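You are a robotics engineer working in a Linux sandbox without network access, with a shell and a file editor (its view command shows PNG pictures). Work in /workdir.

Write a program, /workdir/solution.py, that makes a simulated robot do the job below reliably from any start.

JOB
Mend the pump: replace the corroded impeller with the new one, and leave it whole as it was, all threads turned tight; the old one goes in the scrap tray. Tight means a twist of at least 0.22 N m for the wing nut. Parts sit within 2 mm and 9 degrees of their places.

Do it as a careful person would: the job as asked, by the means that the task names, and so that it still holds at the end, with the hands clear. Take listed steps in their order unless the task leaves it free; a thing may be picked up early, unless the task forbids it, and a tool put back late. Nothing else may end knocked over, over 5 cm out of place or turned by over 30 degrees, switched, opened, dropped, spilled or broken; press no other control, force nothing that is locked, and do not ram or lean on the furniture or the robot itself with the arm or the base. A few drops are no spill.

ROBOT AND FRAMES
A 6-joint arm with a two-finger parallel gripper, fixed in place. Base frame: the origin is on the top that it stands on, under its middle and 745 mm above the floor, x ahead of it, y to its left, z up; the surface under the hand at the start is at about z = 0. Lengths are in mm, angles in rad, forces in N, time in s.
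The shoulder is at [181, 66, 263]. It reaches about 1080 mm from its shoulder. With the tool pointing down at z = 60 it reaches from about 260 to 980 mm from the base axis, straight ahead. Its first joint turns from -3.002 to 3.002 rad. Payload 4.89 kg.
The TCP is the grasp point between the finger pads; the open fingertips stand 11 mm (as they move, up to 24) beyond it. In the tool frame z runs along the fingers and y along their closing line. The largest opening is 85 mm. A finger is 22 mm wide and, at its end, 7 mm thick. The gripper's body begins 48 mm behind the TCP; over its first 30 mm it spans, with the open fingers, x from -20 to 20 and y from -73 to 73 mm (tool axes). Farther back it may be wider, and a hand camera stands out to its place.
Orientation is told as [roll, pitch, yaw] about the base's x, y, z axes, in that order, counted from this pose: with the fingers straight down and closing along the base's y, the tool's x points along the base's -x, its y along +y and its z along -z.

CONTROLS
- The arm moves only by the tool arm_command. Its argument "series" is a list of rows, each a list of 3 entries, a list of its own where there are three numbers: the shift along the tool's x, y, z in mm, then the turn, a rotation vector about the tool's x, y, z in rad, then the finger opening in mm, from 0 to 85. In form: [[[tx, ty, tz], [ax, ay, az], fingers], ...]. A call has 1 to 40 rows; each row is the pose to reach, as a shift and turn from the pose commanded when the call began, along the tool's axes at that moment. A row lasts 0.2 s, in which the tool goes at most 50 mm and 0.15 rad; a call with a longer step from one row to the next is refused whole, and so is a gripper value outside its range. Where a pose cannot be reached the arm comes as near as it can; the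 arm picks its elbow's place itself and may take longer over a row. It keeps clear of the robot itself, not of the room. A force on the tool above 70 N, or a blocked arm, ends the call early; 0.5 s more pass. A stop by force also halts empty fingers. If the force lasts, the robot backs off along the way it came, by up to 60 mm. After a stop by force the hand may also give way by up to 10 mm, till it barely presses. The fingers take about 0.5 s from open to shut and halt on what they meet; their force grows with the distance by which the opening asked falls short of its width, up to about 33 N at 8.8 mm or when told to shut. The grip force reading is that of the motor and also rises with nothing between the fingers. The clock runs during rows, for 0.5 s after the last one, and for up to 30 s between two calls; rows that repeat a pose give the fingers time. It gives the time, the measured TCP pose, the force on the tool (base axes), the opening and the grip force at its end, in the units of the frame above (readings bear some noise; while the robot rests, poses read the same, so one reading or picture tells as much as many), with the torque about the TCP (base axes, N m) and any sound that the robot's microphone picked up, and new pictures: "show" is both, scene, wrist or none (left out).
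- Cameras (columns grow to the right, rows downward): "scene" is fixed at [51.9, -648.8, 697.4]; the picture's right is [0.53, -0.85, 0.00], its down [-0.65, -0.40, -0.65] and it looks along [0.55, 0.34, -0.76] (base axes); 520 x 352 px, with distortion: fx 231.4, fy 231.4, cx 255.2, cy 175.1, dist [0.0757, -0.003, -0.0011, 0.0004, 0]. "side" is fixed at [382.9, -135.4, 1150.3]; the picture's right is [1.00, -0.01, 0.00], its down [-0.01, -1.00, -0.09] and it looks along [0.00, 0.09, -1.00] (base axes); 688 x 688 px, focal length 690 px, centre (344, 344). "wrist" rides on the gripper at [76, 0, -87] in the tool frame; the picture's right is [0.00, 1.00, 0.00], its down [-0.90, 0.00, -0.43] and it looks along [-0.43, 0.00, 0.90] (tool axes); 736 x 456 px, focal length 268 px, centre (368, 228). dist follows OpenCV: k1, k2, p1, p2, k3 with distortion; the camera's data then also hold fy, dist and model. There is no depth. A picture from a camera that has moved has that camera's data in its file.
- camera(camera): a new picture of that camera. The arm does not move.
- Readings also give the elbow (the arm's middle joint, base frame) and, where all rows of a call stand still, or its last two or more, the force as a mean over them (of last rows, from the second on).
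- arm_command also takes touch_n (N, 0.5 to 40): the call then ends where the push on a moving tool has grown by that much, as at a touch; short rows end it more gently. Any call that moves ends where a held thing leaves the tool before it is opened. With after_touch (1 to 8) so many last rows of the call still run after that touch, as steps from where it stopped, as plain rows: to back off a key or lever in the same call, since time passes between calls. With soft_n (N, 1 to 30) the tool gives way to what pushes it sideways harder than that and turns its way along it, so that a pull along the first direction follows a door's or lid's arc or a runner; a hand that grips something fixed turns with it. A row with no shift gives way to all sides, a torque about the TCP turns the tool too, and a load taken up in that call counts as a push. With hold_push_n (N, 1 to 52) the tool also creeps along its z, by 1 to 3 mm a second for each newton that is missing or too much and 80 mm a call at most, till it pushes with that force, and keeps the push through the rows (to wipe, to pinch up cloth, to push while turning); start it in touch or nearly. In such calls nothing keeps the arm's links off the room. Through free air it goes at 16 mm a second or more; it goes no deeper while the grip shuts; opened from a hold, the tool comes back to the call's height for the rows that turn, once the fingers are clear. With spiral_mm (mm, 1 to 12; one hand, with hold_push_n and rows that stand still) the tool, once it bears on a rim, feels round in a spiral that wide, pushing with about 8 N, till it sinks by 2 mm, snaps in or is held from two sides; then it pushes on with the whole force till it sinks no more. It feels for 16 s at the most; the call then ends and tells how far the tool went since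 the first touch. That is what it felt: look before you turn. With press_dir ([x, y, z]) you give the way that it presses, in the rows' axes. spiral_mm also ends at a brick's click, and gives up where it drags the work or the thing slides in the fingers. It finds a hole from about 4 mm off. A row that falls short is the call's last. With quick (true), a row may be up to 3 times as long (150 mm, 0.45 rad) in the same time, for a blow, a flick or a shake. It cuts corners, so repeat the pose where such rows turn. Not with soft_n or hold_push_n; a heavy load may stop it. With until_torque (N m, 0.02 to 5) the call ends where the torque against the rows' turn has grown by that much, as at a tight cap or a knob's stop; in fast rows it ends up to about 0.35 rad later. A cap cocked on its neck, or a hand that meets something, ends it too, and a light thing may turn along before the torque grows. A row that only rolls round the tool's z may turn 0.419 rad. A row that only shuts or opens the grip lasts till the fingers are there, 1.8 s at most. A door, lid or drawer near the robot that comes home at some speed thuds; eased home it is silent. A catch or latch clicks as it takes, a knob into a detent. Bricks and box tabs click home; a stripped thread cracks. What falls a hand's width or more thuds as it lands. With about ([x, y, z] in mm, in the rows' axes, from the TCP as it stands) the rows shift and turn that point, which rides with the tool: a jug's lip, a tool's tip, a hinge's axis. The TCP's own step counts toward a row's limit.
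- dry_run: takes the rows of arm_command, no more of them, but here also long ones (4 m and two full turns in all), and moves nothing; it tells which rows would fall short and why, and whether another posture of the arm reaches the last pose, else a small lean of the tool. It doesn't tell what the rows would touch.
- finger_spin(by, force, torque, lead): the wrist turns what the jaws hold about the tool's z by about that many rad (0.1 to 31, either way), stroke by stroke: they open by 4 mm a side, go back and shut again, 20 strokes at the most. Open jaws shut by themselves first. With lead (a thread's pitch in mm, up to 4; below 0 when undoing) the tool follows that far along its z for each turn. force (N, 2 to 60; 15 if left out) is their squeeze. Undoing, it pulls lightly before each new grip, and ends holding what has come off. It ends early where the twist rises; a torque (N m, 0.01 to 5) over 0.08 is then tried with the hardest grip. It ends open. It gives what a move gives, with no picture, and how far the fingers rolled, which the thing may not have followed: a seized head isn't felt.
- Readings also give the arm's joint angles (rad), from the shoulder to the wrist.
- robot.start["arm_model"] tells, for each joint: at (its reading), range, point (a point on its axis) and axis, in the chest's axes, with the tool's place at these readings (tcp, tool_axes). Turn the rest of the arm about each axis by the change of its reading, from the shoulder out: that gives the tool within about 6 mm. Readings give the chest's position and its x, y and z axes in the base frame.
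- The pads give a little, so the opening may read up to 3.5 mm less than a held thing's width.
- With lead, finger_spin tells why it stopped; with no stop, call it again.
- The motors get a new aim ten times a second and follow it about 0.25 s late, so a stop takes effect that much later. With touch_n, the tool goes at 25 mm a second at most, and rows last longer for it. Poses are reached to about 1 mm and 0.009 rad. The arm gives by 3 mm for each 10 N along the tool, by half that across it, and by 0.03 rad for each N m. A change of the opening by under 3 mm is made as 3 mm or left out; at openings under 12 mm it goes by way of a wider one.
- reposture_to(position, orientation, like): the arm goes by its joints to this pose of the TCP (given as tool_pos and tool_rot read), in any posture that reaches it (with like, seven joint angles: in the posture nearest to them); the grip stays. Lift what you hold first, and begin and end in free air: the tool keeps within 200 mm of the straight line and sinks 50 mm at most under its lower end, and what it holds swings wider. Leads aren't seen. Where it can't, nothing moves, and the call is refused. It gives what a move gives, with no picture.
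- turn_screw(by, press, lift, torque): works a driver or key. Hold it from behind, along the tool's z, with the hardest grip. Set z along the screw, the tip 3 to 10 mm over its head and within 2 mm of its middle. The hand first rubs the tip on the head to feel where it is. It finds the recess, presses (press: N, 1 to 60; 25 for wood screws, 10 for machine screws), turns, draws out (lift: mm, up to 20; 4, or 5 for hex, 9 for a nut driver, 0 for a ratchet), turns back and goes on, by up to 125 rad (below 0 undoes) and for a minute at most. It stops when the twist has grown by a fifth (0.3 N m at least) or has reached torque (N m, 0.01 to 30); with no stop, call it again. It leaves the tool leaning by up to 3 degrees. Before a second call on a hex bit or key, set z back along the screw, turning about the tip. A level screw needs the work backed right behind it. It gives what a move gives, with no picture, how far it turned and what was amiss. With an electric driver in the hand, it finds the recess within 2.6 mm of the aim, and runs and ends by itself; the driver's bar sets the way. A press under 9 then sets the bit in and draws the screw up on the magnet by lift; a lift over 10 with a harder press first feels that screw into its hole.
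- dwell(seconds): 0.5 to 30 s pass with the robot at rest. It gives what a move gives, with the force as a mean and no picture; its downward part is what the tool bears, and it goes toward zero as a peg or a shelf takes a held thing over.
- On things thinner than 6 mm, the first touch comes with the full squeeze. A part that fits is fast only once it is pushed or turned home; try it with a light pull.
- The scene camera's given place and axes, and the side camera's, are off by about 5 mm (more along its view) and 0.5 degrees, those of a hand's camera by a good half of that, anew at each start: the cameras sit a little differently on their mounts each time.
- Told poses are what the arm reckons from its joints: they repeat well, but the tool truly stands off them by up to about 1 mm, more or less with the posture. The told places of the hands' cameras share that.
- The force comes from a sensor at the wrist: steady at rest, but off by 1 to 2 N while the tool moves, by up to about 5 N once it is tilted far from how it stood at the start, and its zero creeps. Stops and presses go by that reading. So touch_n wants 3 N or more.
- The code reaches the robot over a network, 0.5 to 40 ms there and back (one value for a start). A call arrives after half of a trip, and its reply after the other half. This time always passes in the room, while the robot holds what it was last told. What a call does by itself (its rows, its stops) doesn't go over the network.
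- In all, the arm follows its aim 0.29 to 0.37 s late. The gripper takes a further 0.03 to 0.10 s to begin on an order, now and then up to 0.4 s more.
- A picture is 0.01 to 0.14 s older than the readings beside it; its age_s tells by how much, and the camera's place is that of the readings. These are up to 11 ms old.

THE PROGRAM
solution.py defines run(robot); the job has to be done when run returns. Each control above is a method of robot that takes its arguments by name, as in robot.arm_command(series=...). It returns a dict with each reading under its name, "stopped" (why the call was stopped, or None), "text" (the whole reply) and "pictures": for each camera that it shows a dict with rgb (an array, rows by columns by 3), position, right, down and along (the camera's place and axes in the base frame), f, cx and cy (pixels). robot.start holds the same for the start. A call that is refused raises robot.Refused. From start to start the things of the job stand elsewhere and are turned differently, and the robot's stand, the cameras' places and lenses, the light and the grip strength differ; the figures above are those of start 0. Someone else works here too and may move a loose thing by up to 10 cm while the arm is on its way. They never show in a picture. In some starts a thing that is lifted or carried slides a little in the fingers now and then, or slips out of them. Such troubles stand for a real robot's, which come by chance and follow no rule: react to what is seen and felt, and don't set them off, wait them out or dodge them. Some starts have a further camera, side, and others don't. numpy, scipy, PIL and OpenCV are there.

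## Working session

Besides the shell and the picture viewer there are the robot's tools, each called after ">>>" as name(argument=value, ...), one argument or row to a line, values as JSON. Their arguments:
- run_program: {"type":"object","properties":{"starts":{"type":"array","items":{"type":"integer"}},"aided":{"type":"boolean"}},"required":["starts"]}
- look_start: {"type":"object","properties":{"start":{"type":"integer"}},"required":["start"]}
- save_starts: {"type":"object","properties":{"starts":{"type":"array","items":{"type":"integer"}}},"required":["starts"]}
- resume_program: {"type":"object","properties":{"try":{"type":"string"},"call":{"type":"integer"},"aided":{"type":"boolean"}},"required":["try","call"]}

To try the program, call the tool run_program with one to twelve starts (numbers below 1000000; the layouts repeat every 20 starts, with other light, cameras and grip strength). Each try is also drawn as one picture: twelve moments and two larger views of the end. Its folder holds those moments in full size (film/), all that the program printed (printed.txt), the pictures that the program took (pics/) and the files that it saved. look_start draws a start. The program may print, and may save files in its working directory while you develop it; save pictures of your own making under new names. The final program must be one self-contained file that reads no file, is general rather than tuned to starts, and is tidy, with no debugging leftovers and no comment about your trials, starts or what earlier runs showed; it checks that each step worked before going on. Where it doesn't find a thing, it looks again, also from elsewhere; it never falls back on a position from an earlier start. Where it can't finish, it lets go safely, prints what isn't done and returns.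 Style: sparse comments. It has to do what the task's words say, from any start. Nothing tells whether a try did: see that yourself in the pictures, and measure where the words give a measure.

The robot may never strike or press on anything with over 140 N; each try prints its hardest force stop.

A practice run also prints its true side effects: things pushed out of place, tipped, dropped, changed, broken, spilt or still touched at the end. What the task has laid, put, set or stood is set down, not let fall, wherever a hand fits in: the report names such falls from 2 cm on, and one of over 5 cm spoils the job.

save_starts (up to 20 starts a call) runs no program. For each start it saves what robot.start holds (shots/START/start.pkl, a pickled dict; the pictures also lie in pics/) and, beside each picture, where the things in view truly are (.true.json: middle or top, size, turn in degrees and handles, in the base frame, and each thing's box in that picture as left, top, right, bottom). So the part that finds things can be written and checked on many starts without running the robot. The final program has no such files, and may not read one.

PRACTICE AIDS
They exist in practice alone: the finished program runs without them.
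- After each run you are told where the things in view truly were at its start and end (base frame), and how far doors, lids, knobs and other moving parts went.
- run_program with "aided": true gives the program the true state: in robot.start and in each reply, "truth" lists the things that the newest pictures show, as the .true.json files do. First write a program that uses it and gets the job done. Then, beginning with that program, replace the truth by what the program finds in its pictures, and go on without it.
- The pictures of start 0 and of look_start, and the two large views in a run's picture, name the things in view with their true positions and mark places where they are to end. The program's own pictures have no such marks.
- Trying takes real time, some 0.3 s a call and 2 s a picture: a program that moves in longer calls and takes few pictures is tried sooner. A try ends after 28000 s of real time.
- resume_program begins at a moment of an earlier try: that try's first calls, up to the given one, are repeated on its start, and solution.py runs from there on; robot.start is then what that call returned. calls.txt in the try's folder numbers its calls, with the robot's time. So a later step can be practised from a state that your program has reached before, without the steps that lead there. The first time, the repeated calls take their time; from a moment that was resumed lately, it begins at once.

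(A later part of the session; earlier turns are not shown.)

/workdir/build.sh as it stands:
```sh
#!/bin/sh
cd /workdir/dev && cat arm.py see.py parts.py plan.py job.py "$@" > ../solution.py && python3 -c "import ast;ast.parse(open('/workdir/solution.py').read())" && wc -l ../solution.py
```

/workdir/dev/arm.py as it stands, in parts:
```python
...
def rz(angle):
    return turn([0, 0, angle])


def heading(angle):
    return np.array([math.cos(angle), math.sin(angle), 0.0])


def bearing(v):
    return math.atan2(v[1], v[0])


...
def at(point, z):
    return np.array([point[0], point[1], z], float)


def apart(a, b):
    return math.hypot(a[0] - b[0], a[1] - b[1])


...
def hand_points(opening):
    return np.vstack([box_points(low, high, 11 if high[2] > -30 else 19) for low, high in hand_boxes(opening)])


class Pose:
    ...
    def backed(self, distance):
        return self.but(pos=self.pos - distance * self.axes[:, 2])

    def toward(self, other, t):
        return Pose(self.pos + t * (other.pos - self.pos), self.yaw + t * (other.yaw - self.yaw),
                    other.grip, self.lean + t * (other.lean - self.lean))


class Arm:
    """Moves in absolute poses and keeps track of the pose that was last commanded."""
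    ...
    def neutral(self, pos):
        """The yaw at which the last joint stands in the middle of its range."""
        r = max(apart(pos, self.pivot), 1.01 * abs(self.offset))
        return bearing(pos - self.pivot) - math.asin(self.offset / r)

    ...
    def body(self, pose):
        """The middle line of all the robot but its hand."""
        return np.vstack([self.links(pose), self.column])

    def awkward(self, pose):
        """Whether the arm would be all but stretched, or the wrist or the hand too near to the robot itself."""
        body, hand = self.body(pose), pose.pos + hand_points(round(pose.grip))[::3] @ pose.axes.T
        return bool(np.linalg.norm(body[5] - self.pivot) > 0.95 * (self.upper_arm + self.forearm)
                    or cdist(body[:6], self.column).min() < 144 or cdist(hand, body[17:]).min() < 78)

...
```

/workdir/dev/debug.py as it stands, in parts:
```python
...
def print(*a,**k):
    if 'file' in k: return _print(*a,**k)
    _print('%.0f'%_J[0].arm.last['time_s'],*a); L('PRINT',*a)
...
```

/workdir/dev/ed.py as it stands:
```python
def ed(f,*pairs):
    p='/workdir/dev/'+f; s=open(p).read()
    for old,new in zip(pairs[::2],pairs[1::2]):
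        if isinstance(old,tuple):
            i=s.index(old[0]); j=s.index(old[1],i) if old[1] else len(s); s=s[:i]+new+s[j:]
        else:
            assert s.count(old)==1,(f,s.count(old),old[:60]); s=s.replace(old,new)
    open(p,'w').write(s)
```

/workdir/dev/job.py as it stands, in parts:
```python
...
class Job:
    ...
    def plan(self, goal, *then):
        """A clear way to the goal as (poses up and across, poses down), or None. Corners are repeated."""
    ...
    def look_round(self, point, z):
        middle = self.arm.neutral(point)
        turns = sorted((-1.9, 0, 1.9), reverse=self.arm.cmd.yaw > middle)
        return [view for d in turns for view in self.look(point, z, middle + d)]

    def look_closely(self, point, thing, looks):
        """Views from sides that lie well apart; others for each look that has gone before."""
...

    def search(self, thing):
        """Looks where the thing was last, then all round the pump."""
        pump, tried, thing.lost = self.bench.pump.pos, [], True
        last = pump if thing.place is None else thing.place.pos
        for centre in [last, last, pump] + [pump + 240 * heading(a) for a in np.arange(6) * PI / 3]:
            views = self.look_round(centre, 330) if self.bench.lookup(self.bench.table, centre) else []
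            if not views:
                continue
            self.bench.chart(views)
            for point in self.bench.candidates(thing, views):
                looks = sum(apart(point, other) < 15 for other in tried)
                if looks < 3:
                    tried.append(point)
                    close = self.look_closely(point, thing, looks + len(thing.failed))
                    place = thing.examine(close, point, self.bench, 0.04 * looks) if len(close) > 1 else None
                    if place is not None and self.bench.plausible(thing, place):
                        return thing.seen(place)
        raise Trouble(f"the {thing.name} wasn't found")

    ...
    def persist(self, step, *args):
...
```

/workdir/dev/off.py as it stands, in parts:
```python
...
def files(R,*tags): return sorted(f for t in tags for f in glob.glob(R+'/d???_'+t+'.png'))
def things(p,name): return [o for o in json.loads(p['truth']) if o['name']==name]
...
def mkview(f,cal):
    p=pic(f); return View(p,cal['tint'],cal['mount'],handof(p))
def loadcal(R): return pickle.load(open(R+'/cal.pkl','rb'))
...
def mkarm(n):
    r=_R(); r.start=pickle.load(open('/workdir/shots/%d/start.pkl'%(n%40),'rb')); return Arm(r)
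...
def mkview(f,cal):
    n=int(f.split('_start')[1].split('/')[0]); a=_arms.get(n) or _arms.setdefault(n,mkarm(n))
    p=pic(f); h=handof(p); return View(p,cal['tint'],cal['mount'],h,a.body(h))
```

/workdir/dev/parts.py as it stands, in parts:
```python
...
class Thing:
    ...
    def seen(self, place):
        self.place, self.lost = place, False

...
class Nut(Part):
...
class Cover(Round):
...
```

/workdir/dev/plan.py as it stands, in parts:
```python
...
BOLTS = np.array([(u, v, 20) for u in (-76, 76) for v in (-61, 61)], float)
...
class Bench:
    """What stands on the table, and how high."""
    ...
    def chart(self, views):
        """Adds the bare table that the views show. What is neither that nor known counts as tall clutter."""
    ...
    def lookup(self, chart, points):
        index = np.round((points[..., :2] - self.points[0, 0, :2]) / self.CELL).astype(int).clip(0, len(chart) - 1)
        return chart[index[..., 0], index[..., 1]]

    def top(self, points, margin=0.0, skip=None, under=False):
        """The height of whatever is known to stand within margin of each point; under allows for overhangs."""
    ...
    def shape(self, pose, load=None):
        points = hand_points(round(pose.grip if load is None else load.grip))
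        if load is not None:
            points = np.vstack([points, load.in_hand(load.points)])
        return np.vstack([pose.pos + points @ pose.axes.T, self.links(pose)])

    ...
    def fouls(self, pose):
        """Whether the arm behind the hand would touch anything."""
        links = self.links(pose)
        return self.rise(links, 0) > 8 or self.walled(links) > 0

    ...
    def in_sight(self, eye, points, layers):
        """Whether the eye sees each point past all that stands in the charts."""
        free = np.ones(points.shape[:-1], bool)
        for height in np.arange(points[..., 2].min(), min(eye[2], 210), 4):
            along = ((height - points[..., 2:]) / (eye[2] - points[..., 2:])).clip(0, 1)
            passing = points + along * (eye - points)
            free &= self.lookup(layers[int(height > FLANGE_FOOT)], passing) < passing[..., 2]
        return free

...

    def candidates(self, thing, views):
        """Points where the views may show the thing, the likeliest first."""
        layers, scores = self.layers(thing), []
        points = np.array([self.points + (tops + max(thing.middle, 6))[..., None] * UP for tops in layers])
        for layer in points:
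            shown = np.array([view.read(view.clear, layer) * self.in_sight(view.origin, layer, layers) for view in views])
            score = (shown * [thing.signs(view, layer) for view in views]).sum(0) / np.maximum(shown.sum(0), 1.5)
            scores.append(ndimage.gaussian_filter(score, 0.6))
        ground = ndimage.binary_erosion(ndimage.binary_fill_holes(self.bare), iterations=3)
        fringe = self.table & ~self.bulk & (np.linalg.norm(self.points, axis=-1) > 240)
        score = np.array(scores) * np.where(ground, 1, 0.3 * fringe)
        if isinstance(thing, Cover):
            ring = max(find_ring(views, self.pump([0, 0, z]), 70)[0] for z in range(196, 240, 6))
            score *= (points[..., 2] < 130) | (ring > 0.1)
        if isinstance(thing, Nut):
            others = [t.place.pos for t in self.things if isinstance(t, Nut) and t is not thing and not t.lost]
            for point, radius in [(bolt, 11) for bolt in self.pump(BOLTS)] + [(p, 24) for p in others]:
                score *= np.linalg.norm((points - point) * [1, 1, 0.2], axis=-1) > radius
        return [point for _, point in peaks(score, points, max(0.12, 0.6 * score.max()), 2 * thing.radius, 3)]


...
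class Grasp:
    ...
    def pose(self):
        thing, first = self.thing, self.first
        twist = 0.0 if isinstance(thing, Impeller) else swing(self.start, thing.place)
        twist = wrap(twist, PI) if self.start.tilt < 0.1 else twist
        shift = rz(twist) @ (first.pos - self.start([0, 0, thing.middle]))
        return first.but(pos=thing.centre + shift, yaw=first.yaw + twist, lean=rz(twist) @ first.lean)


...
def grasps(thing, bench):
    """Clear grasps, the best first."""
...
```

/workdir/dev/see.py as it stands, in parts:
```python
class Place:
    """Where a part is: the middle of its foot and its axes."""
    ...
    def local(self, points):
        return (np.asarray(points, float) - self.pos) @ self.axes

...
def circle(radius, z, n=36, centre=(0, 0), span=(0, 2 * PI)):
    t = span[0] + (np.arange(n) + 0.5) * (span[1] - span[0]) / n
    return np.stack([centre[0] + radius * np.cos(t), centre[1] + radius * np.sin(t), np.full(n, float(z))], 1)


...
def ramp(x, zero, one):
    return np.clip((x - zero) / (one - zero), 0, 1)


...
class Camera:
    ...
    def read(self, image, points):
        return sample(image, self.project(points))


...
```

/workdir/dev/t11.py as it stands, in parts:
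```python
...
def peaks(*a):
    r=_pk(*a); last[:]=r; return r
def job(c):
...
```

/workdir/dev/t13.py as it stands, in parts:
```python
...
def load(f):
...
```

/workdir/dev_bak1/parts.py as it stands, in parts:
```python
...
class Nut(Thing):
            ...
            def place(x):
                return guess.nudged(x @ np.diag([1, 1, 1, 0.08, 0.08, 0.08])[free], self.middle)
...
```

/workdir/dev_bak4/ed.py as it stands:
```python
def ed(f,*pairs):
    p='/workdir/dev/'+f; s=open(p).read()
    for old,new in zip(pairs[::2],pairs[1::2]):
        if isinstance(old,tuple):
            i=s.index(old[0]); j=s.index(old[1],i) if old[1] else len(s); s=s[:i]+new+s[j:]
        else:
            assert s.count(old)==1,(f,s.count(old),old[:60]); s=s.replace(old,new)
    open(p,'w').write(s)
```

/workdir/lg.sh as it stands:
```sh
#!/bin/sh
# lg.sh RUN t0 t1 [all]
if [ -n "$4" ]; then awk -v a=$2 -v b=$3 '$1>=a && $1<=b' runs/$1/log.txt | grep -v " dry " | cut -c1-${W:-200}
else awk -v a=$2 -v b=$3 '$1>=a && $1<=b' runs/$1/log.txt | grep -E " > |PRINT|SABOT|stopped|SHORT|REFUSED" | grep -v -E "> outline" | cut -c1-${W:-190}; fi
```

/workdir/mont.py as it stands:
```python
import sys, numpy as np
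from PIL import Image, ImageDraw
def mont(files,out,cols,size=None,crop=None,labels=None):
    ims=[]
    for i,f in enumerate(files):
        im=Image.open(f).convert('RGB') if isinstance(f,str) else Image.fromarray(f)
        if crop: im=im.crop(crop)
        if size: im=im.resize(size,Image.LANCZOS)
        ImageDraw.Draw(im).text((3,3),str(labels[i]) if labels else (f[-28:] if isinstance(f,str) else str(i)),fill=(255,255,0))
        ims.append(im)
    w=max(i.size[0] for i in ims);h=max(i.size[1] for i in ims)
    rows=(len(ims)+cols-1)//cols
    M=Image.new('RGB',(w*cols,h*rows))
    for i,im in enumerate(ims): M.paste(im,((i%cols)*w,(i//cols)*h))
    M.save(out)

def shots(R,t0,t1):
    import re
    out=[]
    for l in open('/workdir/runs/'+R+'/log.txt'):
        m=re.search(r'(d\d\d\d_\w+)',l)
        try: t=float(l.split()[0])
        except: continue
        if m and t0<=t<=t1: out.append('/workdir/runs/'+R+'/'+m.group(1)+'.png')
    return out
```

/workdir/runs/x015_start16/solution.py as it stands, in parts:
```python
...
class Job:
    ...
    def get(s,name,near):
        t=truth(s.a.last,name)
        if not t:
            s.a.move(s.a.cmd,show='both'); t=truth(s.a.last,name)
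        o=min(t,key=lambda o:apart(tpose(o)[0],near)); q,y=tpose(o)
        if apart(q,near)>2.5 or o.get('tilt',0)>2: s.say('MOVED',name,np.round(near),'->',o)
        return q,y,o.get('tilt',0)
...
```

View /workdir/v/a.png

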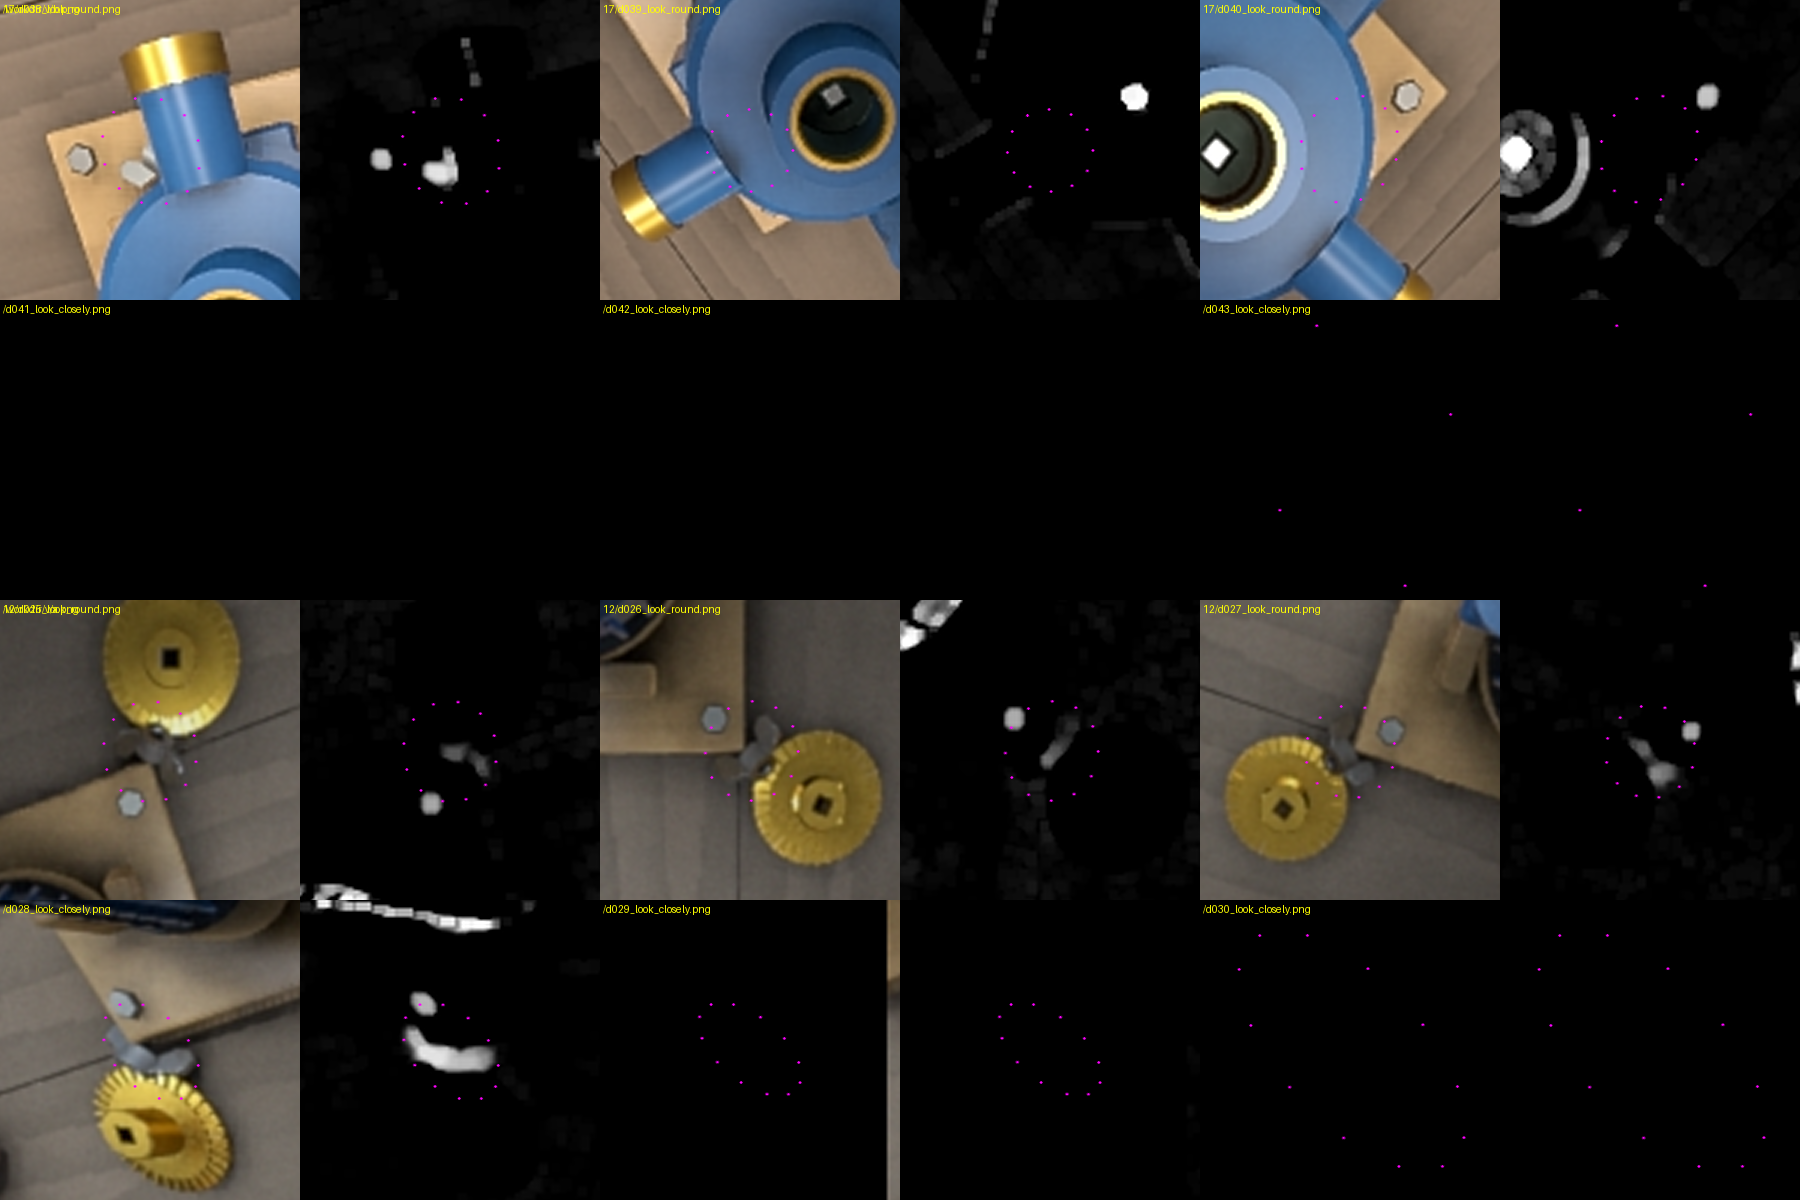

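```bash
cd /workdir/dev; time OMP_NUM_THREADS=1 python3 t11.py '032_*' | cut -c1-150; python3 -c "
import pickle
for s in pickle.load(open('/tmp/cands.pkl','rb')):
    if 'start12' in s or 'start17' in s: print(s)"
```

```text
first win 63 true [0.   0.   0.   0.   0.56 0.56 0.57 0.59 0.59 0.59 0.6  0.61] 0.75 false [0.68 0.54 0.51 0.48 0.47 0.47 0.47 0.46]
    032_start12 310.0 first win z9 t129 true 0.00 false [(0.25, [-20, -265, 9])]
    032_start12 583.5 first win z9 t129 true 0.00 false [(0.35, [888, -445, 9])]
    032_start12 660.6 first win z9 t129 true 0.00 false [(0.41, [872, -461, 9])]
    032_start12 838.8 first win z9 t129 true 0.00 false [(0.3, [956, -377, 9])]
    032_start18 503.0 first win z15 t0 true 0.59 false [(0.68, [515, -343, 20])]
second wi 32 true [0.   0.   0.   0.   0.   0.   0.51 0.53 0.56 0.57 0.62 0.65] 0.71 false [0.55 0.51 0.49 0.49 0.45 0.43 0.42 0.39]
    032_start17 449.1 second wi z24 t115 true 0.00 false [(0.33, [783, -683, 9])]
    032_start17 549.0 second wi z24 t115 true 0.00 false [(0.34, [779, -687, 9])]
    032_start17 830.6 second wi z171 t0 true 0.51 false [(0.51, [555, -907, 9])]
    032_start17 896.6 second wi z24 t115 true 0.00 false [(0.43, [163, -187, 9])]
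    /032_start9 727.5 second wi z18 t0 true 0.00 false [(0.36, [115, -166, 9])]
    /032_start9 758.9 second wi z18 t0 true 0.00 false [(0.34, [279, -266, 169])]
    /032_start9 974.4 second wi z18 t0 true 0.00 false [(0.29, [867, -670, 9])]
032_start12 209.1 first win z11 t0 true 0.69 false [(0.51, [128, 35, 9])]
032_start12 310.0 first win z9 t129 true 0.00 false [(0.25, [-20, -265, 9])]
032_start12 495.1 first win z171 t0 true 0.76 false []
032_start12 583.5 first win z9 t129 true 0.00 false [(0.35, [888, -445, 9])]
032_start12 660.6 first win z9 t129 true 0.00 false [(0.41, [872, -461, 9])]
032_start12 760.0 first win z171 t0 true 0.66 false [(0.54, [132, 27, 9])]
032_start12 838.8 first win z9 t129 true 0.00 false [(0.3, [956, -377, 9])]
032_start17 211.2 second wi z181 t0 true 0.66 false []
032_start17 449.1 second wi z24 t115 true 0.00 false [(0.33, [783, -683, 9])]
032_start17 549.0 second wi z24 t115 true 0.00 false [(0.34, [779, -687, 9])]
032_start17 738.4 second wi z171 t0 true 0.75 false [(0.49, [191, -375, 9])]
032_start17 830.6 second wi z171 t0 true 0.51 false [(0.51, [555, -907, 9])]
032_start17 896.6 second wi z24 t115 true 0.00 false [(0.43, [163, -187, 9])]
032_start17 996.7 second wi z24 t115 true 0.66 false [(0.55, [131, 29, 9])]
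real	1m45.669s
user	3m20.743s
sys	0m5.224s
```

```bash
cd /workdir/dev; cat > /tmp/x.py <<'EOF'
import sys; sys.path.insert(0,'/workdir/dev')
from ed import ed
ed('plan.py',
'''    def candidates(self, thing, views):
        """Points where the views may show the thing, the likeliest first."""
''','''    def candidates(self, thing, views, tried=()):
        """Points where the views may show the thing, the likeliest first. Those tried in vain count for less."""
''',
'''        return [point for _, point in peaks(score, points, max(0.12, 0.6 * score.max()), 2 * thing.radius, 3)]
''','''        for point in tried:
            score[np.linalg.norm(points - point, axis=-1) < 25] *= 0.55
        return [point for _, point in peaks(score, points, max(0.1, 0.6 * score.max()), 2 * thing.radius, 3)]
''')
ed('job.py','self.bench.candidates(thing, views):','self.bench.candidates(thing, views, tried):')
EOF
python3 /tmp/x.py; sed -e 's/    r=_pk(\*a); last\[:\]=r; return r/    r=_pk(a[0],a[1],0.05,a[3],12) if len(a)>4 and a[4]==3 else _pk(*a); last[:]=r; return r/' -e "s/fa\[:1\])/fa[:5])/" t11.py > t11b.py; OMP_NUM_THREADS=1 python3 t11b.py '032_start12' '032_start17' '032_start9' | cut -c1-220
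```

```text
first win 7 true [0.   0.   0.16 0.22 0.66 0.69 0.76] 0.22 false [0.54 0.51 0.41 0.35 0.3  0.28 0.25]
    032_start12 310.0 first win z9 t129 true 0.00 false [(0.25, [-20, -265, 9]), (0.21, [84, 207, 9]), (0.17, [608, 219, 9]), (0.16, [264, -549, 9]), (0.15, [180, 303, 9])]
    032_start12 583.5 first win z9 t129 true 0.00 false [(0.35, [888, -445, 9]), (0.23, [344, -185, 169]), (0.21, [212, -497, 9]), (0.21, [192, -233, 9]), (0.2, [440, -153, 20])]
    032_start12 660.6 first win z9 t129 true 0.22 false [(0.41, [872, -461, 9]), (0.23, [720, -609, 9]), (0.22, [624, -705, 9]), (0.21, [752, -573, 9]), (0.21, [468, 343, 9])]
    032_start12 838.8 first win z9 t129 true 0.16 false [(0.3, [956, -377, 9]), (0.28, [276, -129, 211]), (0.27, [956, -141, 9]), (0.24, [76, -97, 9]), (0.24, [612, -717, 9])]
second wi 18 true [0.   0.   0.19 0.2  0.21 0.25 0.51 0.53 0.66 0.66 0.74 0.75] 0.66 false [0.55 0.51 0.49 0.49 0.49 0.43 0.4  0.4 ]
    032_start17 449.1 second wi z24 t115 true 0.19 false [(0.33, [783, -683, 9]), (0.29, [971, -487, 9]), (0.28, [119, -199, 9]), (0.26, [927, -539, 9]), (0.24, [123, -151, 9])]
    032_start17 549.0 second wi z24 t115 true 0.20 false [(0.34, [779, -687, 9]), (0.29, [971, -487, 9]), (0.27, [119, -199, 9]), (0.26, [927, -539, 9]), (0.22, [123, -151, 9])]
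    032_start17 830.6 second wi z171 t0 true 0.51 false [(0.51, [555, -907, 9]), (0.47, [303, -499, 9]), (0.43, [55, -255, 9]), (0.29, [191, -623, 9]), (0.25, [23, -219, 9])]
    032_start17 896.6 second wi z24 t115 true 0.21 false [(0.43, [163, -187, 9]), (0.4, [155, 49, 9]), (0.33, [143, 13, 9]), (0.29, [127, -191, 9]), (0.23, [239, -227, 169])]
    /032_start9 727.5 second wi z18 t0 true 0.00 false [(0.36, [115, -166, 9]), (0.34, [279, -266, 169]), (0.27, [727, -810, 9]), (0.24, [511, 34, 9]), (0.24, [935, -394, 9])]
    /032_start9 758.9 second wi z18 t0 true 0.00 false [(0.34, [279, -266, 169]), (0.33, [115, -166, 9]), (0.26, [815, -726, 9]), (0.25, [727, -810, 9]), (0.22, [695, -842, 9])]
    /032_start9 974.4 second wi z18 t0 true 0.25 false [(0.29, [867, -670, 9]), (0.27, [195, -622, 9]), (0.26, [983, -554, 9]), (0.25, [487, -374, 20]), (0.24, [815, -726, 9])]
```

```bash
cd /workdir/dev; cat > /tmp/x.py <<'EOF'
import sys; sys.path.insert(0,'/workdir/dev')
from ed import ed
ed('plan.py',
'''            shown = np.array([view.read(view.clear, layer) * self.in_sight(view.origin, layer, layers) for view in views])
''','''            shown = np.array([view.read(view.clear, layer) * self.in_sight(view.origin, layer, layers)
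                              * ramp(np.linalg.norm(layer - view.origin, axis=-1), 640 + 6 * thing.radius, 450)
                              for view in views])
''',
'''        free = np.ones(points.shape[:-1], bool)
''','''        free = points[..., 2] < eye[2] - 20
''')
ed('job.py',
('''    def search(self, thing):''','''            self.bench.chart(views)
            for point in self.bench.candidates(thing, views, tried)'''),
'''    def sweeps(self, thing):
        """Sets of views: of where the thing was last, of the pump and the nooks at its foot, and all round it."""
        pump = self.bench.pump
        for centre in ([] if thing.place is None else [thing.place.pos] * 2) + [pump.pos]:
            yield self.look_round(centre, 330)
        for point in pump(BOLTS) if isinstance(thing, Nut) else []:
            yield self.look_closely(point, thing, 0)
        for centre in np.vstack([circle(240, 0, 6, pump.pos), circle(420, 0, 10, pump.pos)]):
            if self.bench.lookup(self.bench.bare, centre):
                yield self.look_round(centre, 330)

    def search(self, thing):
        tried, thing.lost = [], True
        for views in filter(None, self.sweeps(thing)):
''')
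EOF
python3 /tmp/x.py; sed -n '/def sweeps/,/def still_there/p' job.py; cd ..; W=250 ./lg.sh 032_start3 915 1010 all | cut -c1-250 | head -30; awk '$1>=960 && $1<=1000' runs/032_start3/log.txt | grep dry | cut -c1-150 | sort | uniq -c | sort -rn | head -20
```

```text
    def sweeps(self, thing):
        """Sets of views: of where the thing was last, of the pump and the nooks at its foot, and all round it."""
        pump = self.bench.pump
        for centre in ([] if thing.place is None else [thing.place.pos] * 2) + [pump.pos]:
            yield self.look_round(centre, 330)
        for point in pump(BOLTS) if isinstance(thing, Nut) else []:
            yield self.look_closely(point, thing, 0)
        for centre in np.vstack([circle(240, 0, 6, pump.pos), circle(420, 0, 10, pump.pos)]):
            if self.bench.lookup(self.bench.bare, centre):
                yield self.look_round(centre, 330)

    def search(self, thing):
        tried, thing.lost = [], True
        for views in filter(None, self.sweeps(thing)):
            self.bench.chart(views)
            for point in self.bench.candidates(thing, views, tried):
                looks = sum(apart(point, other) < 15 for other in tried)
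                if looks < 3:
                    tried.append(point)
                    close = self.look_closely(point, thing, looks + len(thing.failed))
                    place = thing.examine(close, point, self.bench, 0.04 * looks) if len(close) > 1 else None
                    if place is not None and self.bench.plausible(thing, place):
                        return thing.seen(place)
        raise Trouble(f"the {thing.name} wasn't found")

    def still_there(self, thing, slack, trusted=False):
 915.1 #391   > spots first wing nut [[335.0, -538.0, 0.0], [379.0, -550.0, 0.0], [487.0, -246.0, 0.0]] 0.1s
 915.1 #393 park/set_down 24  [180.1, -366.9, 173.3] [0.03, 0.05, -0.39] w 10.4 F [-4.0, 2.7, 0.9] Tz 0.08 stopped in row 11: the force on the tool passed its limit at 89 N (the   
 918.5 #394 park/set_down 1  [180.5, -366.3, 203.5] [0.02, 0.05, -0.39] w 0.0 F [0.2, 0.6, 0.3] Tz -0.01 stopped in row 1: the held thing left the tool; the commanded pose is  thud  
 919.3 #395 park/set_down 0 {'seconds': 2} [180.5, -366.3, 203.4] [0.03, 0.05, -0.39] w 0.0 F [0.18, 0.57, 0.04] Tz -0.01    
 919.3 #395 PRINT Trying again: the first wing nut slipped out
 919.3 #397 search/look_round 13  [215.9, -349.2, 330.1] [0.0, 0.0, 0.28] w 85.3 F [-0.26, 0.53, 0.04] Tz 0.01    d100_look_round
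 925.1 #399 search/look_round 20  [175.2, -399.6, 330.0] [-0.0, -0.0, -1.62] w 85.3 F [-0.67, 0.88, 0.06] Tz 0.02    d101_look_round
 929.9 #401 search/look_round 20  [140.6, -345.2, 329.8] [0.0, 0.0, 2.77] w 85.3 F [-0.39, 1.18, -0.15] Tz 0.02    d102_look_round
 934.7 #401   > candidates first wing nut [[163.0, -238.0, 9.0], [127.0, 22.0, 9.0], [127.0, 58.0, 9.0]] 2.0s
 934.7 #403 _look_closely/look_closely 20  [93.4, -287.9, 84.0] [0.0, 0.0, -1.57] w 85.3 F [0.0, 0.1, 0.3] Tz 0.01    d103_look_closely
 941.8 #405 _look_closely/look_closely 20  [85.9, -273.3, 83.6] [-0.0, 0.0, 2.62] w 85.3 F [0.2, 1.0, 0.5] Tz 0.02    d104_look_closely
 946.5 #407 _look_closely/look_closely 33  [119.7, -373.4, 84.2] [-0.0, -0.0, -0.52] w 85.3 F [-0.7, 0.7, 0.6] Tz 0.01    d105_look_closely
 953.9 #407   > match [162.7, -238.1, 0.6] y57.8 t1 0.83 4.4s
 953.9 #407   > match [162.6, -238.4, 0.8] y57.8 t1 0.83 0.4s
 953.9 #407   > match [162.4, -238.2, 0.8] y57.7 t0 0.83 0.1s
 953.9 #407   > examine first wing nut [162.4, -238.2, 0.0] y57.7 t0 TRUE [163.0, -238.0, 11.0] y-122.0 t0 5.7s
 953.9 #647 PRINT Trying again: the first wing nut lay out of the fingers' reach
 953.9 #649 search/look_round 19  [201.0, -232.2, 330.5] [0.01, 0.0, 0.19] w 85.3 F [-0.28, 0.64, 0.08] Tz 0.01    d106_look_round
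 987.2 #651 search/look_round 20  [157.1, -277.7, 330.4] [0.0, -0.0, -1.71] w 85.3 F [-0.4, 1.1, 0.6] Tz 0.01    d107_look_round
 992.0 #651   > candidates first wing nut [[163.0, -238.0, 9.0]] 1.1s
 992.0 #653 _look_closely/look_closely 18  [93.8, -289.5, 84.2] [0.0, -0.0, -1.57] w 85.3 F [0.1, 0.9, 1.1] Tz 0.02    d108_look_closely
 997.8 #655 _look_closely/look_closely 25  [85.1, -272.8, 84.2] [0.0, 0.0, 2.61] w 85.3 F [-0.2, 0.0, 1.0] Tz 0.04    d109_look_closely
1003.6 #657 _look_closely/look_closely 33  [119.7, -373.7, 83.9] [0.0, 0.0, -0.52] w 85.3 F [0.1, 0.2, 0.1] Tz 0.02    d110_look_closely
```

```bash
cd /workdir; awk '$1>=953 && $1<=954' runs/032_start3/log.txt | grep dry | cut -c12-170 | sed 's/#[0-9]* //' | awk 'NR%6==1' | head -40; python3 - <<'EOF'
import pickle
c=pickle.load(open('/workdir/runs/032_start3/cal.pkl','rb')); print(c)
EOF
```

```text
    dry fetch/take row 6, 7, 8, 9 (row 6: the arm would meet the robot's body; short by 27.0 mm and 0.122 rad
    dry fetch/take row 8, 9, 10, 11 (row 8: the arm would meet the robot's body; short by 14.0 mm and 0.14 ra
    dry fetch/take row 2, 3, 4, 5, 6, 7, 8, 9, 10, 11, 12, 13 (row 2: the arm would meet the robot's body; sh
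    dry fetch/take row 2, 3, 4, 5, 6, 7, 8, 9, 10, 11, 12, 13 (row 2: the arm would meet the robot's body; sh
    dry fetch/take row 2, 3, 4, 5, 6, 7, 8, 9, 10, 11, 12, 13, 14, 15, 16, 17 (row 2: the arm would meet the 
    dry fetch/take row 6, 7, 8 (row 6: the arm would meet the robot's body; short by 4.0 mm and 0.209 rad; no
    dry fetch/take row 2, 3, 4, 5, 6, 7, 8, 9, 10, 11, 12, 13, 14 (row 2: the arm would meet the robot's body
    dry fetch/take row 2, 3, 4, 5, 6, 7, 8, 9, 10, 11, 12, 13, 14 (row 2: the arm would meet the robot's body
    dry fetch/take row 4, 5, 6, 7, 8, 9 (row 4: the arm would meet the robot's body; short by 7.0 mm and 0.03
    dry fetch/take row 6, 7, 8, 9 (row 6: the arm would meet the robot's body; short by 1.0 mm and 0.157 rad;
    dry fetch/take row 6, 7, 8, 9 (row 6: the arm would meet the robot's body; short by 1.0 mm and 0.157 rad;
    dry fetch/take row 7, 8, 9, 10, 11, 12 (row 7: the arm would meet the robot's body; short by 0.0 mm and 0
    dry fetch/take row 6, 7, 8, 9 (row 6: the arm would meet the robot's body; short by 1.0 mm and 0.209 rad;
    dry fetch/take row 4, 5, 6, 7, 8 (row 4: the arm would meet the robot's body; short by 4.0 mm and 0.017 r
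    dry fetch/take row 2, 3, 4, 5, 6, 7, 8, 9, 10, 11, 12, 13, 14, 15, 16 (row 2: the arm would meet the robo
    dry fetch/take row 2, 3, 4, 5, 6, 7, 8, 9, 10, 11 (row 2: the arm would meet the robot's body; short by 1
    dry fetch/take row 6, 7, 8, 9 (row 6: the arm would meet the robot's body; short by 17.0 mm and 0.157 rad
    dry fetch/take row 5, 6, 7, 8, 9, 10 (row 5: the arm would meet the robot's body; short by 0.0 mm and 0.1
    dry fetch/take row 2, 3, 4, 5, 6, 7, 8, 9, 10, 11, 12, 13, 14 (row 2: the arm would meet the robot's body
    dry fetch/take row 6, 7, 8, 9 (row 6: the arm would meet the robot's body; short by 1.0 mm and 0.07 rad; 
    dry fetch/take row 3, 4, 5, 6, 7, 8, 9, 10, 11, 12, 13, 14, 15, 16 (row 3: the arm would meet the robot's
    dry fetch/take row 7, 8, 9, 10, 11 (row 7: the arm would meet the robot's body; short by 16.0 mm and 0.26
    dry fetch/take row 8, 9, 10, 11 (row 8: the arm would meet the robot's body; short by 10.0 mm and 0.175 r
    dry fetch/take row 6, 7, 8, 9, 10, 11, 12 (row 6: the arm would meet the robot's body; short by 1.0 mm an
    dry fetch/take row 6, 7, 8, 9, 10 (row 6: the arm would meet the robot's body; short by 2.0 mm and 0.227 
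    dry fetch/take row 2, 3, 4, 5, 6, 7, 8, 9, 10, 11, 12, 13, 14, 15 (row 2: the arm would meet the robot's 
    dry fetch/take row 6, 7, 8, 9, 10, 11 (row 6: the arm would meet the robot's body; short by 0.0 mm and 0.
    dry fetch/take row 8, 9, 10, 11, 12, 13 (row 8: the arm would meet the robot's body; short by 0.0 mm and 
    dry take/drag row 7, 8, 9 (row 7: the arm would meet the robot's body; short by 12.0 mm and 0.0 rad; no 
    dry take/drag row 7, 8, 9 (row 7: the arm would meet the robot's body; short by 12.0 mm and 0.0 rad; no 
    dry take/drag row 7, 8, 9 (row 7: the arm would meet the robot's body; short by 12.0 mm and 0.0 rad; no 
    dry take/drag row 7, 8, 9 (row 7: the arm would meet the robot's body; short by 12.0 mm and 0.0 rad; no 
    dry take/drag row 7, 8, 9 (row 7: the arm would meet the robot's body; short by 12.0 mm and 0.0 rad; no 
    dry take/drag row 7, 8, 9 (row 7: the arm would meet the robot's body; short by 12.0 mm and 0.0 rad; no 
    dry take/drag row 7, 8, 9, 10, 11, 12 (row 7: the arm would meet the robot's body; short by 29.0 mm and 
    dry take/drag row 7, 8, 9, 10, 11, 12 (row 7: the arm would meet the robot's body; short by 29.0 mm and 
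    dry take/drag row 7, 8, 9, 10, 11, 12 (row 7: the arm would meet the robot's body; short by 29.0 mm and 
    dry take/drag row 7, 8, 9, 10, 11, 12 (row 7: the arm would meet the robot's body; short by 29.0 mm and 
    dry take/drag row 7, 8, 9, 10, 11, 12 (row 7: the arm would meet the robot's body; short by 29.0 mm and 
    dry take/drag row 7, 8, 9, 10, 11, 12 (row 7: the arm would meet the robot's body; short by 29.0 mm and 
{'tint': array([ 0.14, -0.14]), 'mount': array([ 6.66865290e-01,  9.69726716e-02, -3.42284318e+00, -8.32071875e-04,
        3.89442001e-03,  2.72045976e-03]), 'c': array([ 255.45041799, -309.93224056,    0.        ]), 'yaw': -0.783341525784148}
```

```bash
cd /workdir/dev; cat > g4.py <<'EOF'
exec(open('/workdir/dev/off.py').read())
R='/workdir/runs/032_start3'; cal=loadcal(R); arm=mkarm(3)
pump=Place(cal['c'],rz(cal['yaw'])); cov=Cover('c'); cov.seen(Place(pump([0,0,150]),pump.axes))
n=Nut('n'); n.seen(Place([162.4,-238.2,0],rz(math.radians(57.7))))
b=Bench(pump,[cov,n],arm); b.chart([mkview(f,cal) for f in files(R,'look_round')[:3]])
print(pump.local(n.place.pos))
for g in grasps(n,b):
    p=g.pose; body=arm.body(p)
    print(g.kind,g.width if g.kind!='rough' else round(g.width),p.pos.round(),'yaw %.2f rel %.2f'%(p.yaw,p.yaw-arm.neutral(p.pos)),p.lean.round(2),'awk',arm.awkward(p),'wrist',body[0].round(),'col %.0f'%cdist(body[:6],arm.column).min(),'hand %.0f'%cdist(p.pos + hand_points(round(p.grip))[::3] @ p.axes.T,body[17:]).min(),b.fouls(p))
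EOF
python3 g4.py
```

```text
[-116.55  -14.83    0.  ]
firm 15 [ 155. -245.   27.] yaw -2.43 rel -0.70 [ 0.34 -0.4   0.  ] awk False wrist [  63. -323.  237.] col 206 hand 199 False
firm 15 [ 155. -245.   27.] yaw 0.71 rel 2.45 [ 0.34 -0.4   0.  ] awk False wrist [  63. -323.  237.] col 206 hand 204 False
firm 15 [ 149. -244.   26.] yaw -2.73 rel -0.97 [ 0.31 -0.72  0.  ] awk False wrist [  -8. -311.  197.] col 214 hand 190 False
firm 15 [ 149. -244.   26.] yaw 0.41 rel 2.17 [ 0.31 -0.72  0.  ] awk False wrist [  -8. -311.  197.] col 214 hand 196 False
rough 33 [ 155. -243.   33.] yaw -0.94 rel 0.79 [ 0.26 -0.36  0.  ] awk False wrist [  70. -305.  251.] col 184 hand 177 False
rough 29 [ 143. -239.   22.] yaw -3.14 rel -1.35 [ 0.   -1.08  0.  ] awk False wrist [ -70. -239.  136.] col 184 hand 165 False
rough 11 [ 146. -253.   33.] yaw -0.63 rel 1.14 [ 0.21 -0.48  0.  ] awk False wrist [  34. -301.  243.] col 182 hand 192 False
rough 16 [ 141. -250.   29.] yaw -3.14 rel -1.35 [ 0.22 -0.81  0.  ] awk False wrist [ -33. -297.  191.] col 209 hand 195 False
rough 16 [ 141. -250.   29.] yaw 0.00 rel 1.80 [ 0.22 -0.81  0.  ] awk False wrist [ -33. -297.  191.] col 209 hand 195 False
rough 10 [ 145. -253.   33.] yaw 0.00 rel 1.78 [ 0.22 -0.54  0.  ] awk False wrist [  21. -303.  235.] col 188 hand 201 False
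rough 12 [ 148. -256.   33.] yaw -0.31 rel 1.45 [ 0.34 -0.4   0.  ] awk False wrist [  56. -335.  243.] col 221 hand 214 False
rough 7 [ 142. -258.   30.] yaw -2.51 rel -0.73 [ 0.48 -0.66  0.  ] awk False wrist [   0. -361.  197.] col 269 hand 209 False
rough 20 [ 150. -250.   34.] yaw 0.31 rel 2.07 [ 0.38 -0.45  0.  ] awk False wrist [  48. -336.  236.] col 224 hand 208 False
rough 10 [ 149. -254.   39.] yaw 0.00 rel 1.75 [ 0.22 -0.27  0.  ] awk False wrist [  85. -306.  267.] col 184 hand 206 False
rough 14 [ 136. -251.   25.] yaw -3.14 rel -1.33 [ 0.22 -1.08  0.  ] awk False wrist [ -75. -294.  135.] col 244 hand 194 False
rough 25 [ 152. -242.   33.] yaw 0.31 rel 2.07 [ 0.17 -0.51  0.  ] awk False wrist [  34. -280.  240.] col 158 hand 178 False
rough 15 [ 153. -245.   34.] yaw 0.63 rel 2.37 [ 0.32 -0.44  0.  ] awk False wrist [  53. -319.  241.] col 202 hand 203 False
rough 7 [ 142. -258.   30.] yaw 0.63 rel 2.41 [ 0.48 -0.66  0.  ] awk False wrist [   0. -361.  197.] col 269 hand 217 False
rough 11 [ 141. -250.   33.] yaw -0.63 rel 1.16 [ 0.05 -0.7   0.  ] awk False wrist [ -15. -261.  218.] col 152 hand 178 False
rough 15 [ 153. -245.   34.] yaw -2.51 rel -0.77 [ 0.32 -0.44  0.  ] awk False wrist [  53. -319.  241.] col 202 hand 195 False
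rough 10 [ 150. -258.   35.] yaw 0.00 rel 1.75 [ 0.45 -0.27  0.  ] awk False wrist [  88. -362.  245.] col 252 hand 219 False
rough 11 [ 141. -250.   33.] yaw -3.77 rel -1.98 [ 0.05 -0.7   0.  ] awk False wrist [ -15. -261.  218.] col 152 hand 183 False
rough 5 [ 146. -262.   33.] yaw -2.20 rel -0.44 [ 0.66 -0.48  0.  ] awk False wrist [  43. -404.  200.] col 312 hand 228 False
rough 10 [ 145. -253.   33.] yaw -3.14 rel -1.37 [ 0.22 -0.54  0.  ] awk False wrist [  21. -303.  235.] col 188 hand 201 False
rough 8 [ 138. -258.   30.] yaw -2.20 rel -0.40 [ 0.39 -0.84  0.  ] awk False wrist [ -37. -339.  175.] col 262 hand 199 False
rough 11 [ 144. -258.   32.] yaw 0.00 rel 1.77 [ 0.45 -0.54  0.  ] awk False wrist [  24. -358.  217.] col 256 hand 214 False
rough 12 [ 147. -256.   34.] yaw -0.31 rel 1.45 [ 0.43 -0.14  0.  ] awk False wrist [ 115. -356.  252.] col 246 hand 221 False
rough 9 [ 137. -252.   30.] yaw -2.51 rel -0.70 [ 0.11 -0.92  0.  ] awk False wrist [ -55. -275.  175.] col 200 hand 168 False
```

```bash
cd /workdir/dev; cat > probe.py <<'EOF'


# ---- dev harness: plans grasps of make-believe nuts near the base
import re
DATA=[]
_rc=Arm.reaches
def _reaches(s,*poses):
    ways,a=[],s.cmd
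    for b in poses:
        n=max(1,math.ceil(abs(b.yaw-a.yaw)/1.5)); ways+=[a.toward(b,(i+1)/n) for i in range(n)]; a=b
    class Rb:
        Refused=s.robot.Refused
        def dry_run(_,series):
            rep=real.r.dry_run(series=series); m=rep.get('would fall short','')
            DATA.append(([(p.pos,p.yaw,p.grip,p.lean) for p in [s.cmd]+ways],m)); return rep
    real=s.robot; s.robot=Rb()
    try: return _rc(s,*poses)
    finally: s.robot=real
def _probe(robot):
    s=Job(robot); s.persist(s.survey); Arm.reaches=_reaches
    rng=np.random.default_rng(1); n=Nut('x'); s.things.append(n); k=0
    while k<14:
        q=at(s.arm.pivot,0)+rng.uniform(215,330)*heading(bearing(s.bench.pump.pos-s.arm.pivot)+rng.uniform(-.8,.8))
        if s.bench.top(q[None],14)[0]>0 or s.bench.lookup(s.bench.leeway,q)<30 or (q[0]<125 and q[1]>-210): continue
        k+=1; n.seen(Place(q,rz(rng.uniform(0,3)))); res='NONE'
        for i,g in enumerate(itertools.islice(grasps(n,s.bench),8)):
            if s.plan(g.pose.backed(65),g.pose): res='%d %s'%(i,g.kind); break
        print('r %.0f'%apart(q,s.arm.pivot),s.bench.pump.local(q).round()[:2],res)
    pickle.dump(DATA,open('probe.pkl','wb'))
_run=_probe
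EOF
cd ..; ./build.sh debug.py probe.py
```

```text
2057 ../solution.py
```

>>> run_program(
  starts=[3,12,9],
  aided=true,
)

```text
start 3: the program ran to its end; ended at 95 s after 342 calls; force stops 0; side effects: none; picture: runs/033_start3/film.png
truly, at the start (base frame, mm): new impeller middle [410.0, -390.0, 13.0], turned -150.0 degrees; pump cover middle [245.0, -320.0, 176.0], turned -45.0 degrees; wing nut middle [208.0, -262.0, 171.0], turned -45.0 degrees; wing nut middle [304.0, -358.0, 171.0], turned -45.0 degrees; corroded impeller middle [256.0, -310.0, 165.0], turned -45.0 degrees; scrap tray inside top [559.0, -467.0, 4.0], turned -45.0 degrees; pump leaflet middle [280.0, 164.0, 133.0], turned -39.0 degrees
truly, at the end (base frame, mm): new impeller middle [410.0, -390.0, 13.0], turned -150.0 degrees; pump cover middle [245.0, -320.0, 176.0], turned -45.0 degrees; wing nut middle [208.0, -262.0, 171.0], turned -45.0 degrees; wing nut middle [304.0, -358.0, 171.0], turned -45.0 degrees; corroded impeller middle [256.0, -310.0, 165.0], turned -45.0 degrees; scrap tray inside top [559.0, -467.0, 4.0], turned -45.0 degrees; scrap tray middle [559.0, -467.0, 14.0], turned -45.0 degrees
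34 r 274 [-117.  212.] 2 firm
34 r 264 [-105.  159.] 0 firm
34 r 278 [-202. -150.] NONE
34 r 277 [-114.  -51.] NONE
34 r 250 [-118.    8.] NONE
34 r 261 [-157.  -87.] NONE
34 r 301 [-104.  -83.] 0 firm
34 r 328 [-72. 243.] 0 plain
34 r 277 [-125.  -71.] NONE
34 r 228 [-129.   75.] 0 firm
34 r 285 [-100.  204.] 0 plain
34 r 222 [-135.   82.] 0 firm
34 r 283 [-125.  -80.] 3 firm
34 r 302 [-144. -132.] NONE

start 12: the program ran to its end; ended at 61 s after 167 calls; force stops 0; side effects: none; picture: runs/033_start12/film.png
truly, at the start (base frame, mm): new impeller middle [450.0, -135.0, 13.0], turned -66.0 degrees; pump cover middle [281.0, -144.0, 176.0], turned -45.0 degrees; wing nut middle [243.0, -85.0, 171.0], turned -45.0 degrees; wing nut middle [339.0, -181.0, 171.0], turned -45.0 degrees; corroded impeller middle [291.0, -133.0, 165.0], turned -45.0 degrees; scrap tray inside top [542.0, -285.0, 4.0], turned 168.0 degrees
truly, at the end (base frame, mm): new impeller middle [450.0, -135.0, 13.0], turned -66.0 degrees; pump cover middle [281.0, -144.0, 176.0], turned -45.0 degrees; wing nut middle [243.0, -85.0, 171.0], turned -45.0 degrees; wing nut middle [339.0, -181.0, 171.0], turned -45.0 degrees; corroded impeller middle [291.0, -133.0, 165.0], turned -45.0 degrees; scrap tray inside top [542.0, -285.0, 4.0], turned 168.0 degrees; scrap tray middle [542.0, -285.0, 14.0], turned 168.0 degrees
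43 r 274 [-107.  158.] 0 firm
43 r 264 [-72. 117.] 0 firm
43 r 278 [ -13. -201.] NONE
43 r 267 [  -4. -154.] 0 firm
43 r 238 [-21. -97.] 4 firm
43 r 328 [-82. 206.] 0 plain
43 r 277 [ 18. -95.] 0 firm
43 r 320 [  27. -216.] 0 plain
43 r 268 [ -15. -183.] 0 firm
43 r 245 [-89. 107.] 0 firm
43 r 274 [-43. 100.] 0 firm
43 r 309 [ 4. 94.] 0 firm
43 r 237 [-84.  91.] 0 firm
43 r 314 [-55. 170.] 0 plain

start 9: the program ran to its end; ended at 97 s after 344 calls; force stops 0; side effects: none; picture: runs/033_start9/film.png
truly, at the start (base frame, mm): new impeller middle [481.0, -398.0, 13.0], turned 55.0 degrees; pump cover middle [316.0, -320.0, 176.0], turned -45.0 degrees; wing nut middle [279.0, -262.0, 171.0], turned -45.0 degrees; wing nut middle [375.0, -358.0, 171.0], turned -45.0 degrees; corroded impeller middle [327.0, -310.0, 165.0], turned -45.0 degrees; scrap tray inside top [629.0, -467.0, 4.0], turned -45.0 degrees; scrap tray middle [629.0, -467.0, 14.0], turned -45.0 degrees
truly, at the end (base frame, mm): new impeller middle [481.0, -398.0, 13.0], turned 55.0 degrees; pump cover middle [316.0, -320.0, 176.0], turned -45.0 degrees; wing nut middle [279.0, -262.0, 171.0], turned -45.0 degrees; wing nut middle [375.0, -358.0, 171.0], turned -45.0 degrees; corroded impeller middle [327.0, -310.0, 165.0], turned -45.0 degrees; scrap tray inside top [629.0, -467.0, 4.0], turned -45.0 degrees; scrap tray middle [629.0, -467.0, 14.0], turned -45.0 degrees
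34 r 251 [-162.  -19.] NONE
34 r 262 [-146.   31.] 6 firm
34 r 302 [-106.   26.] 1 rough
34 r 306 [-125.  -86.] 0 plain
34 r 230 [-184.  -22.] NONE
34 r 245 [-176.  109.] 3 firm
34 r 326 [-96. 122.] 0 plain
34 r 247 [-207. -113.] NONE
34 r 274 [-196. -144.] 2 firm
34 r 304 [-106.   62.] 2 rough
34 r 220 [-189.   24.] NONE
34 r 222 [-189.   64.] 1 firm
34 r 283 [-154.  -95.] 0 plain
34 r 274 [-135.   15.] 5 firm
```

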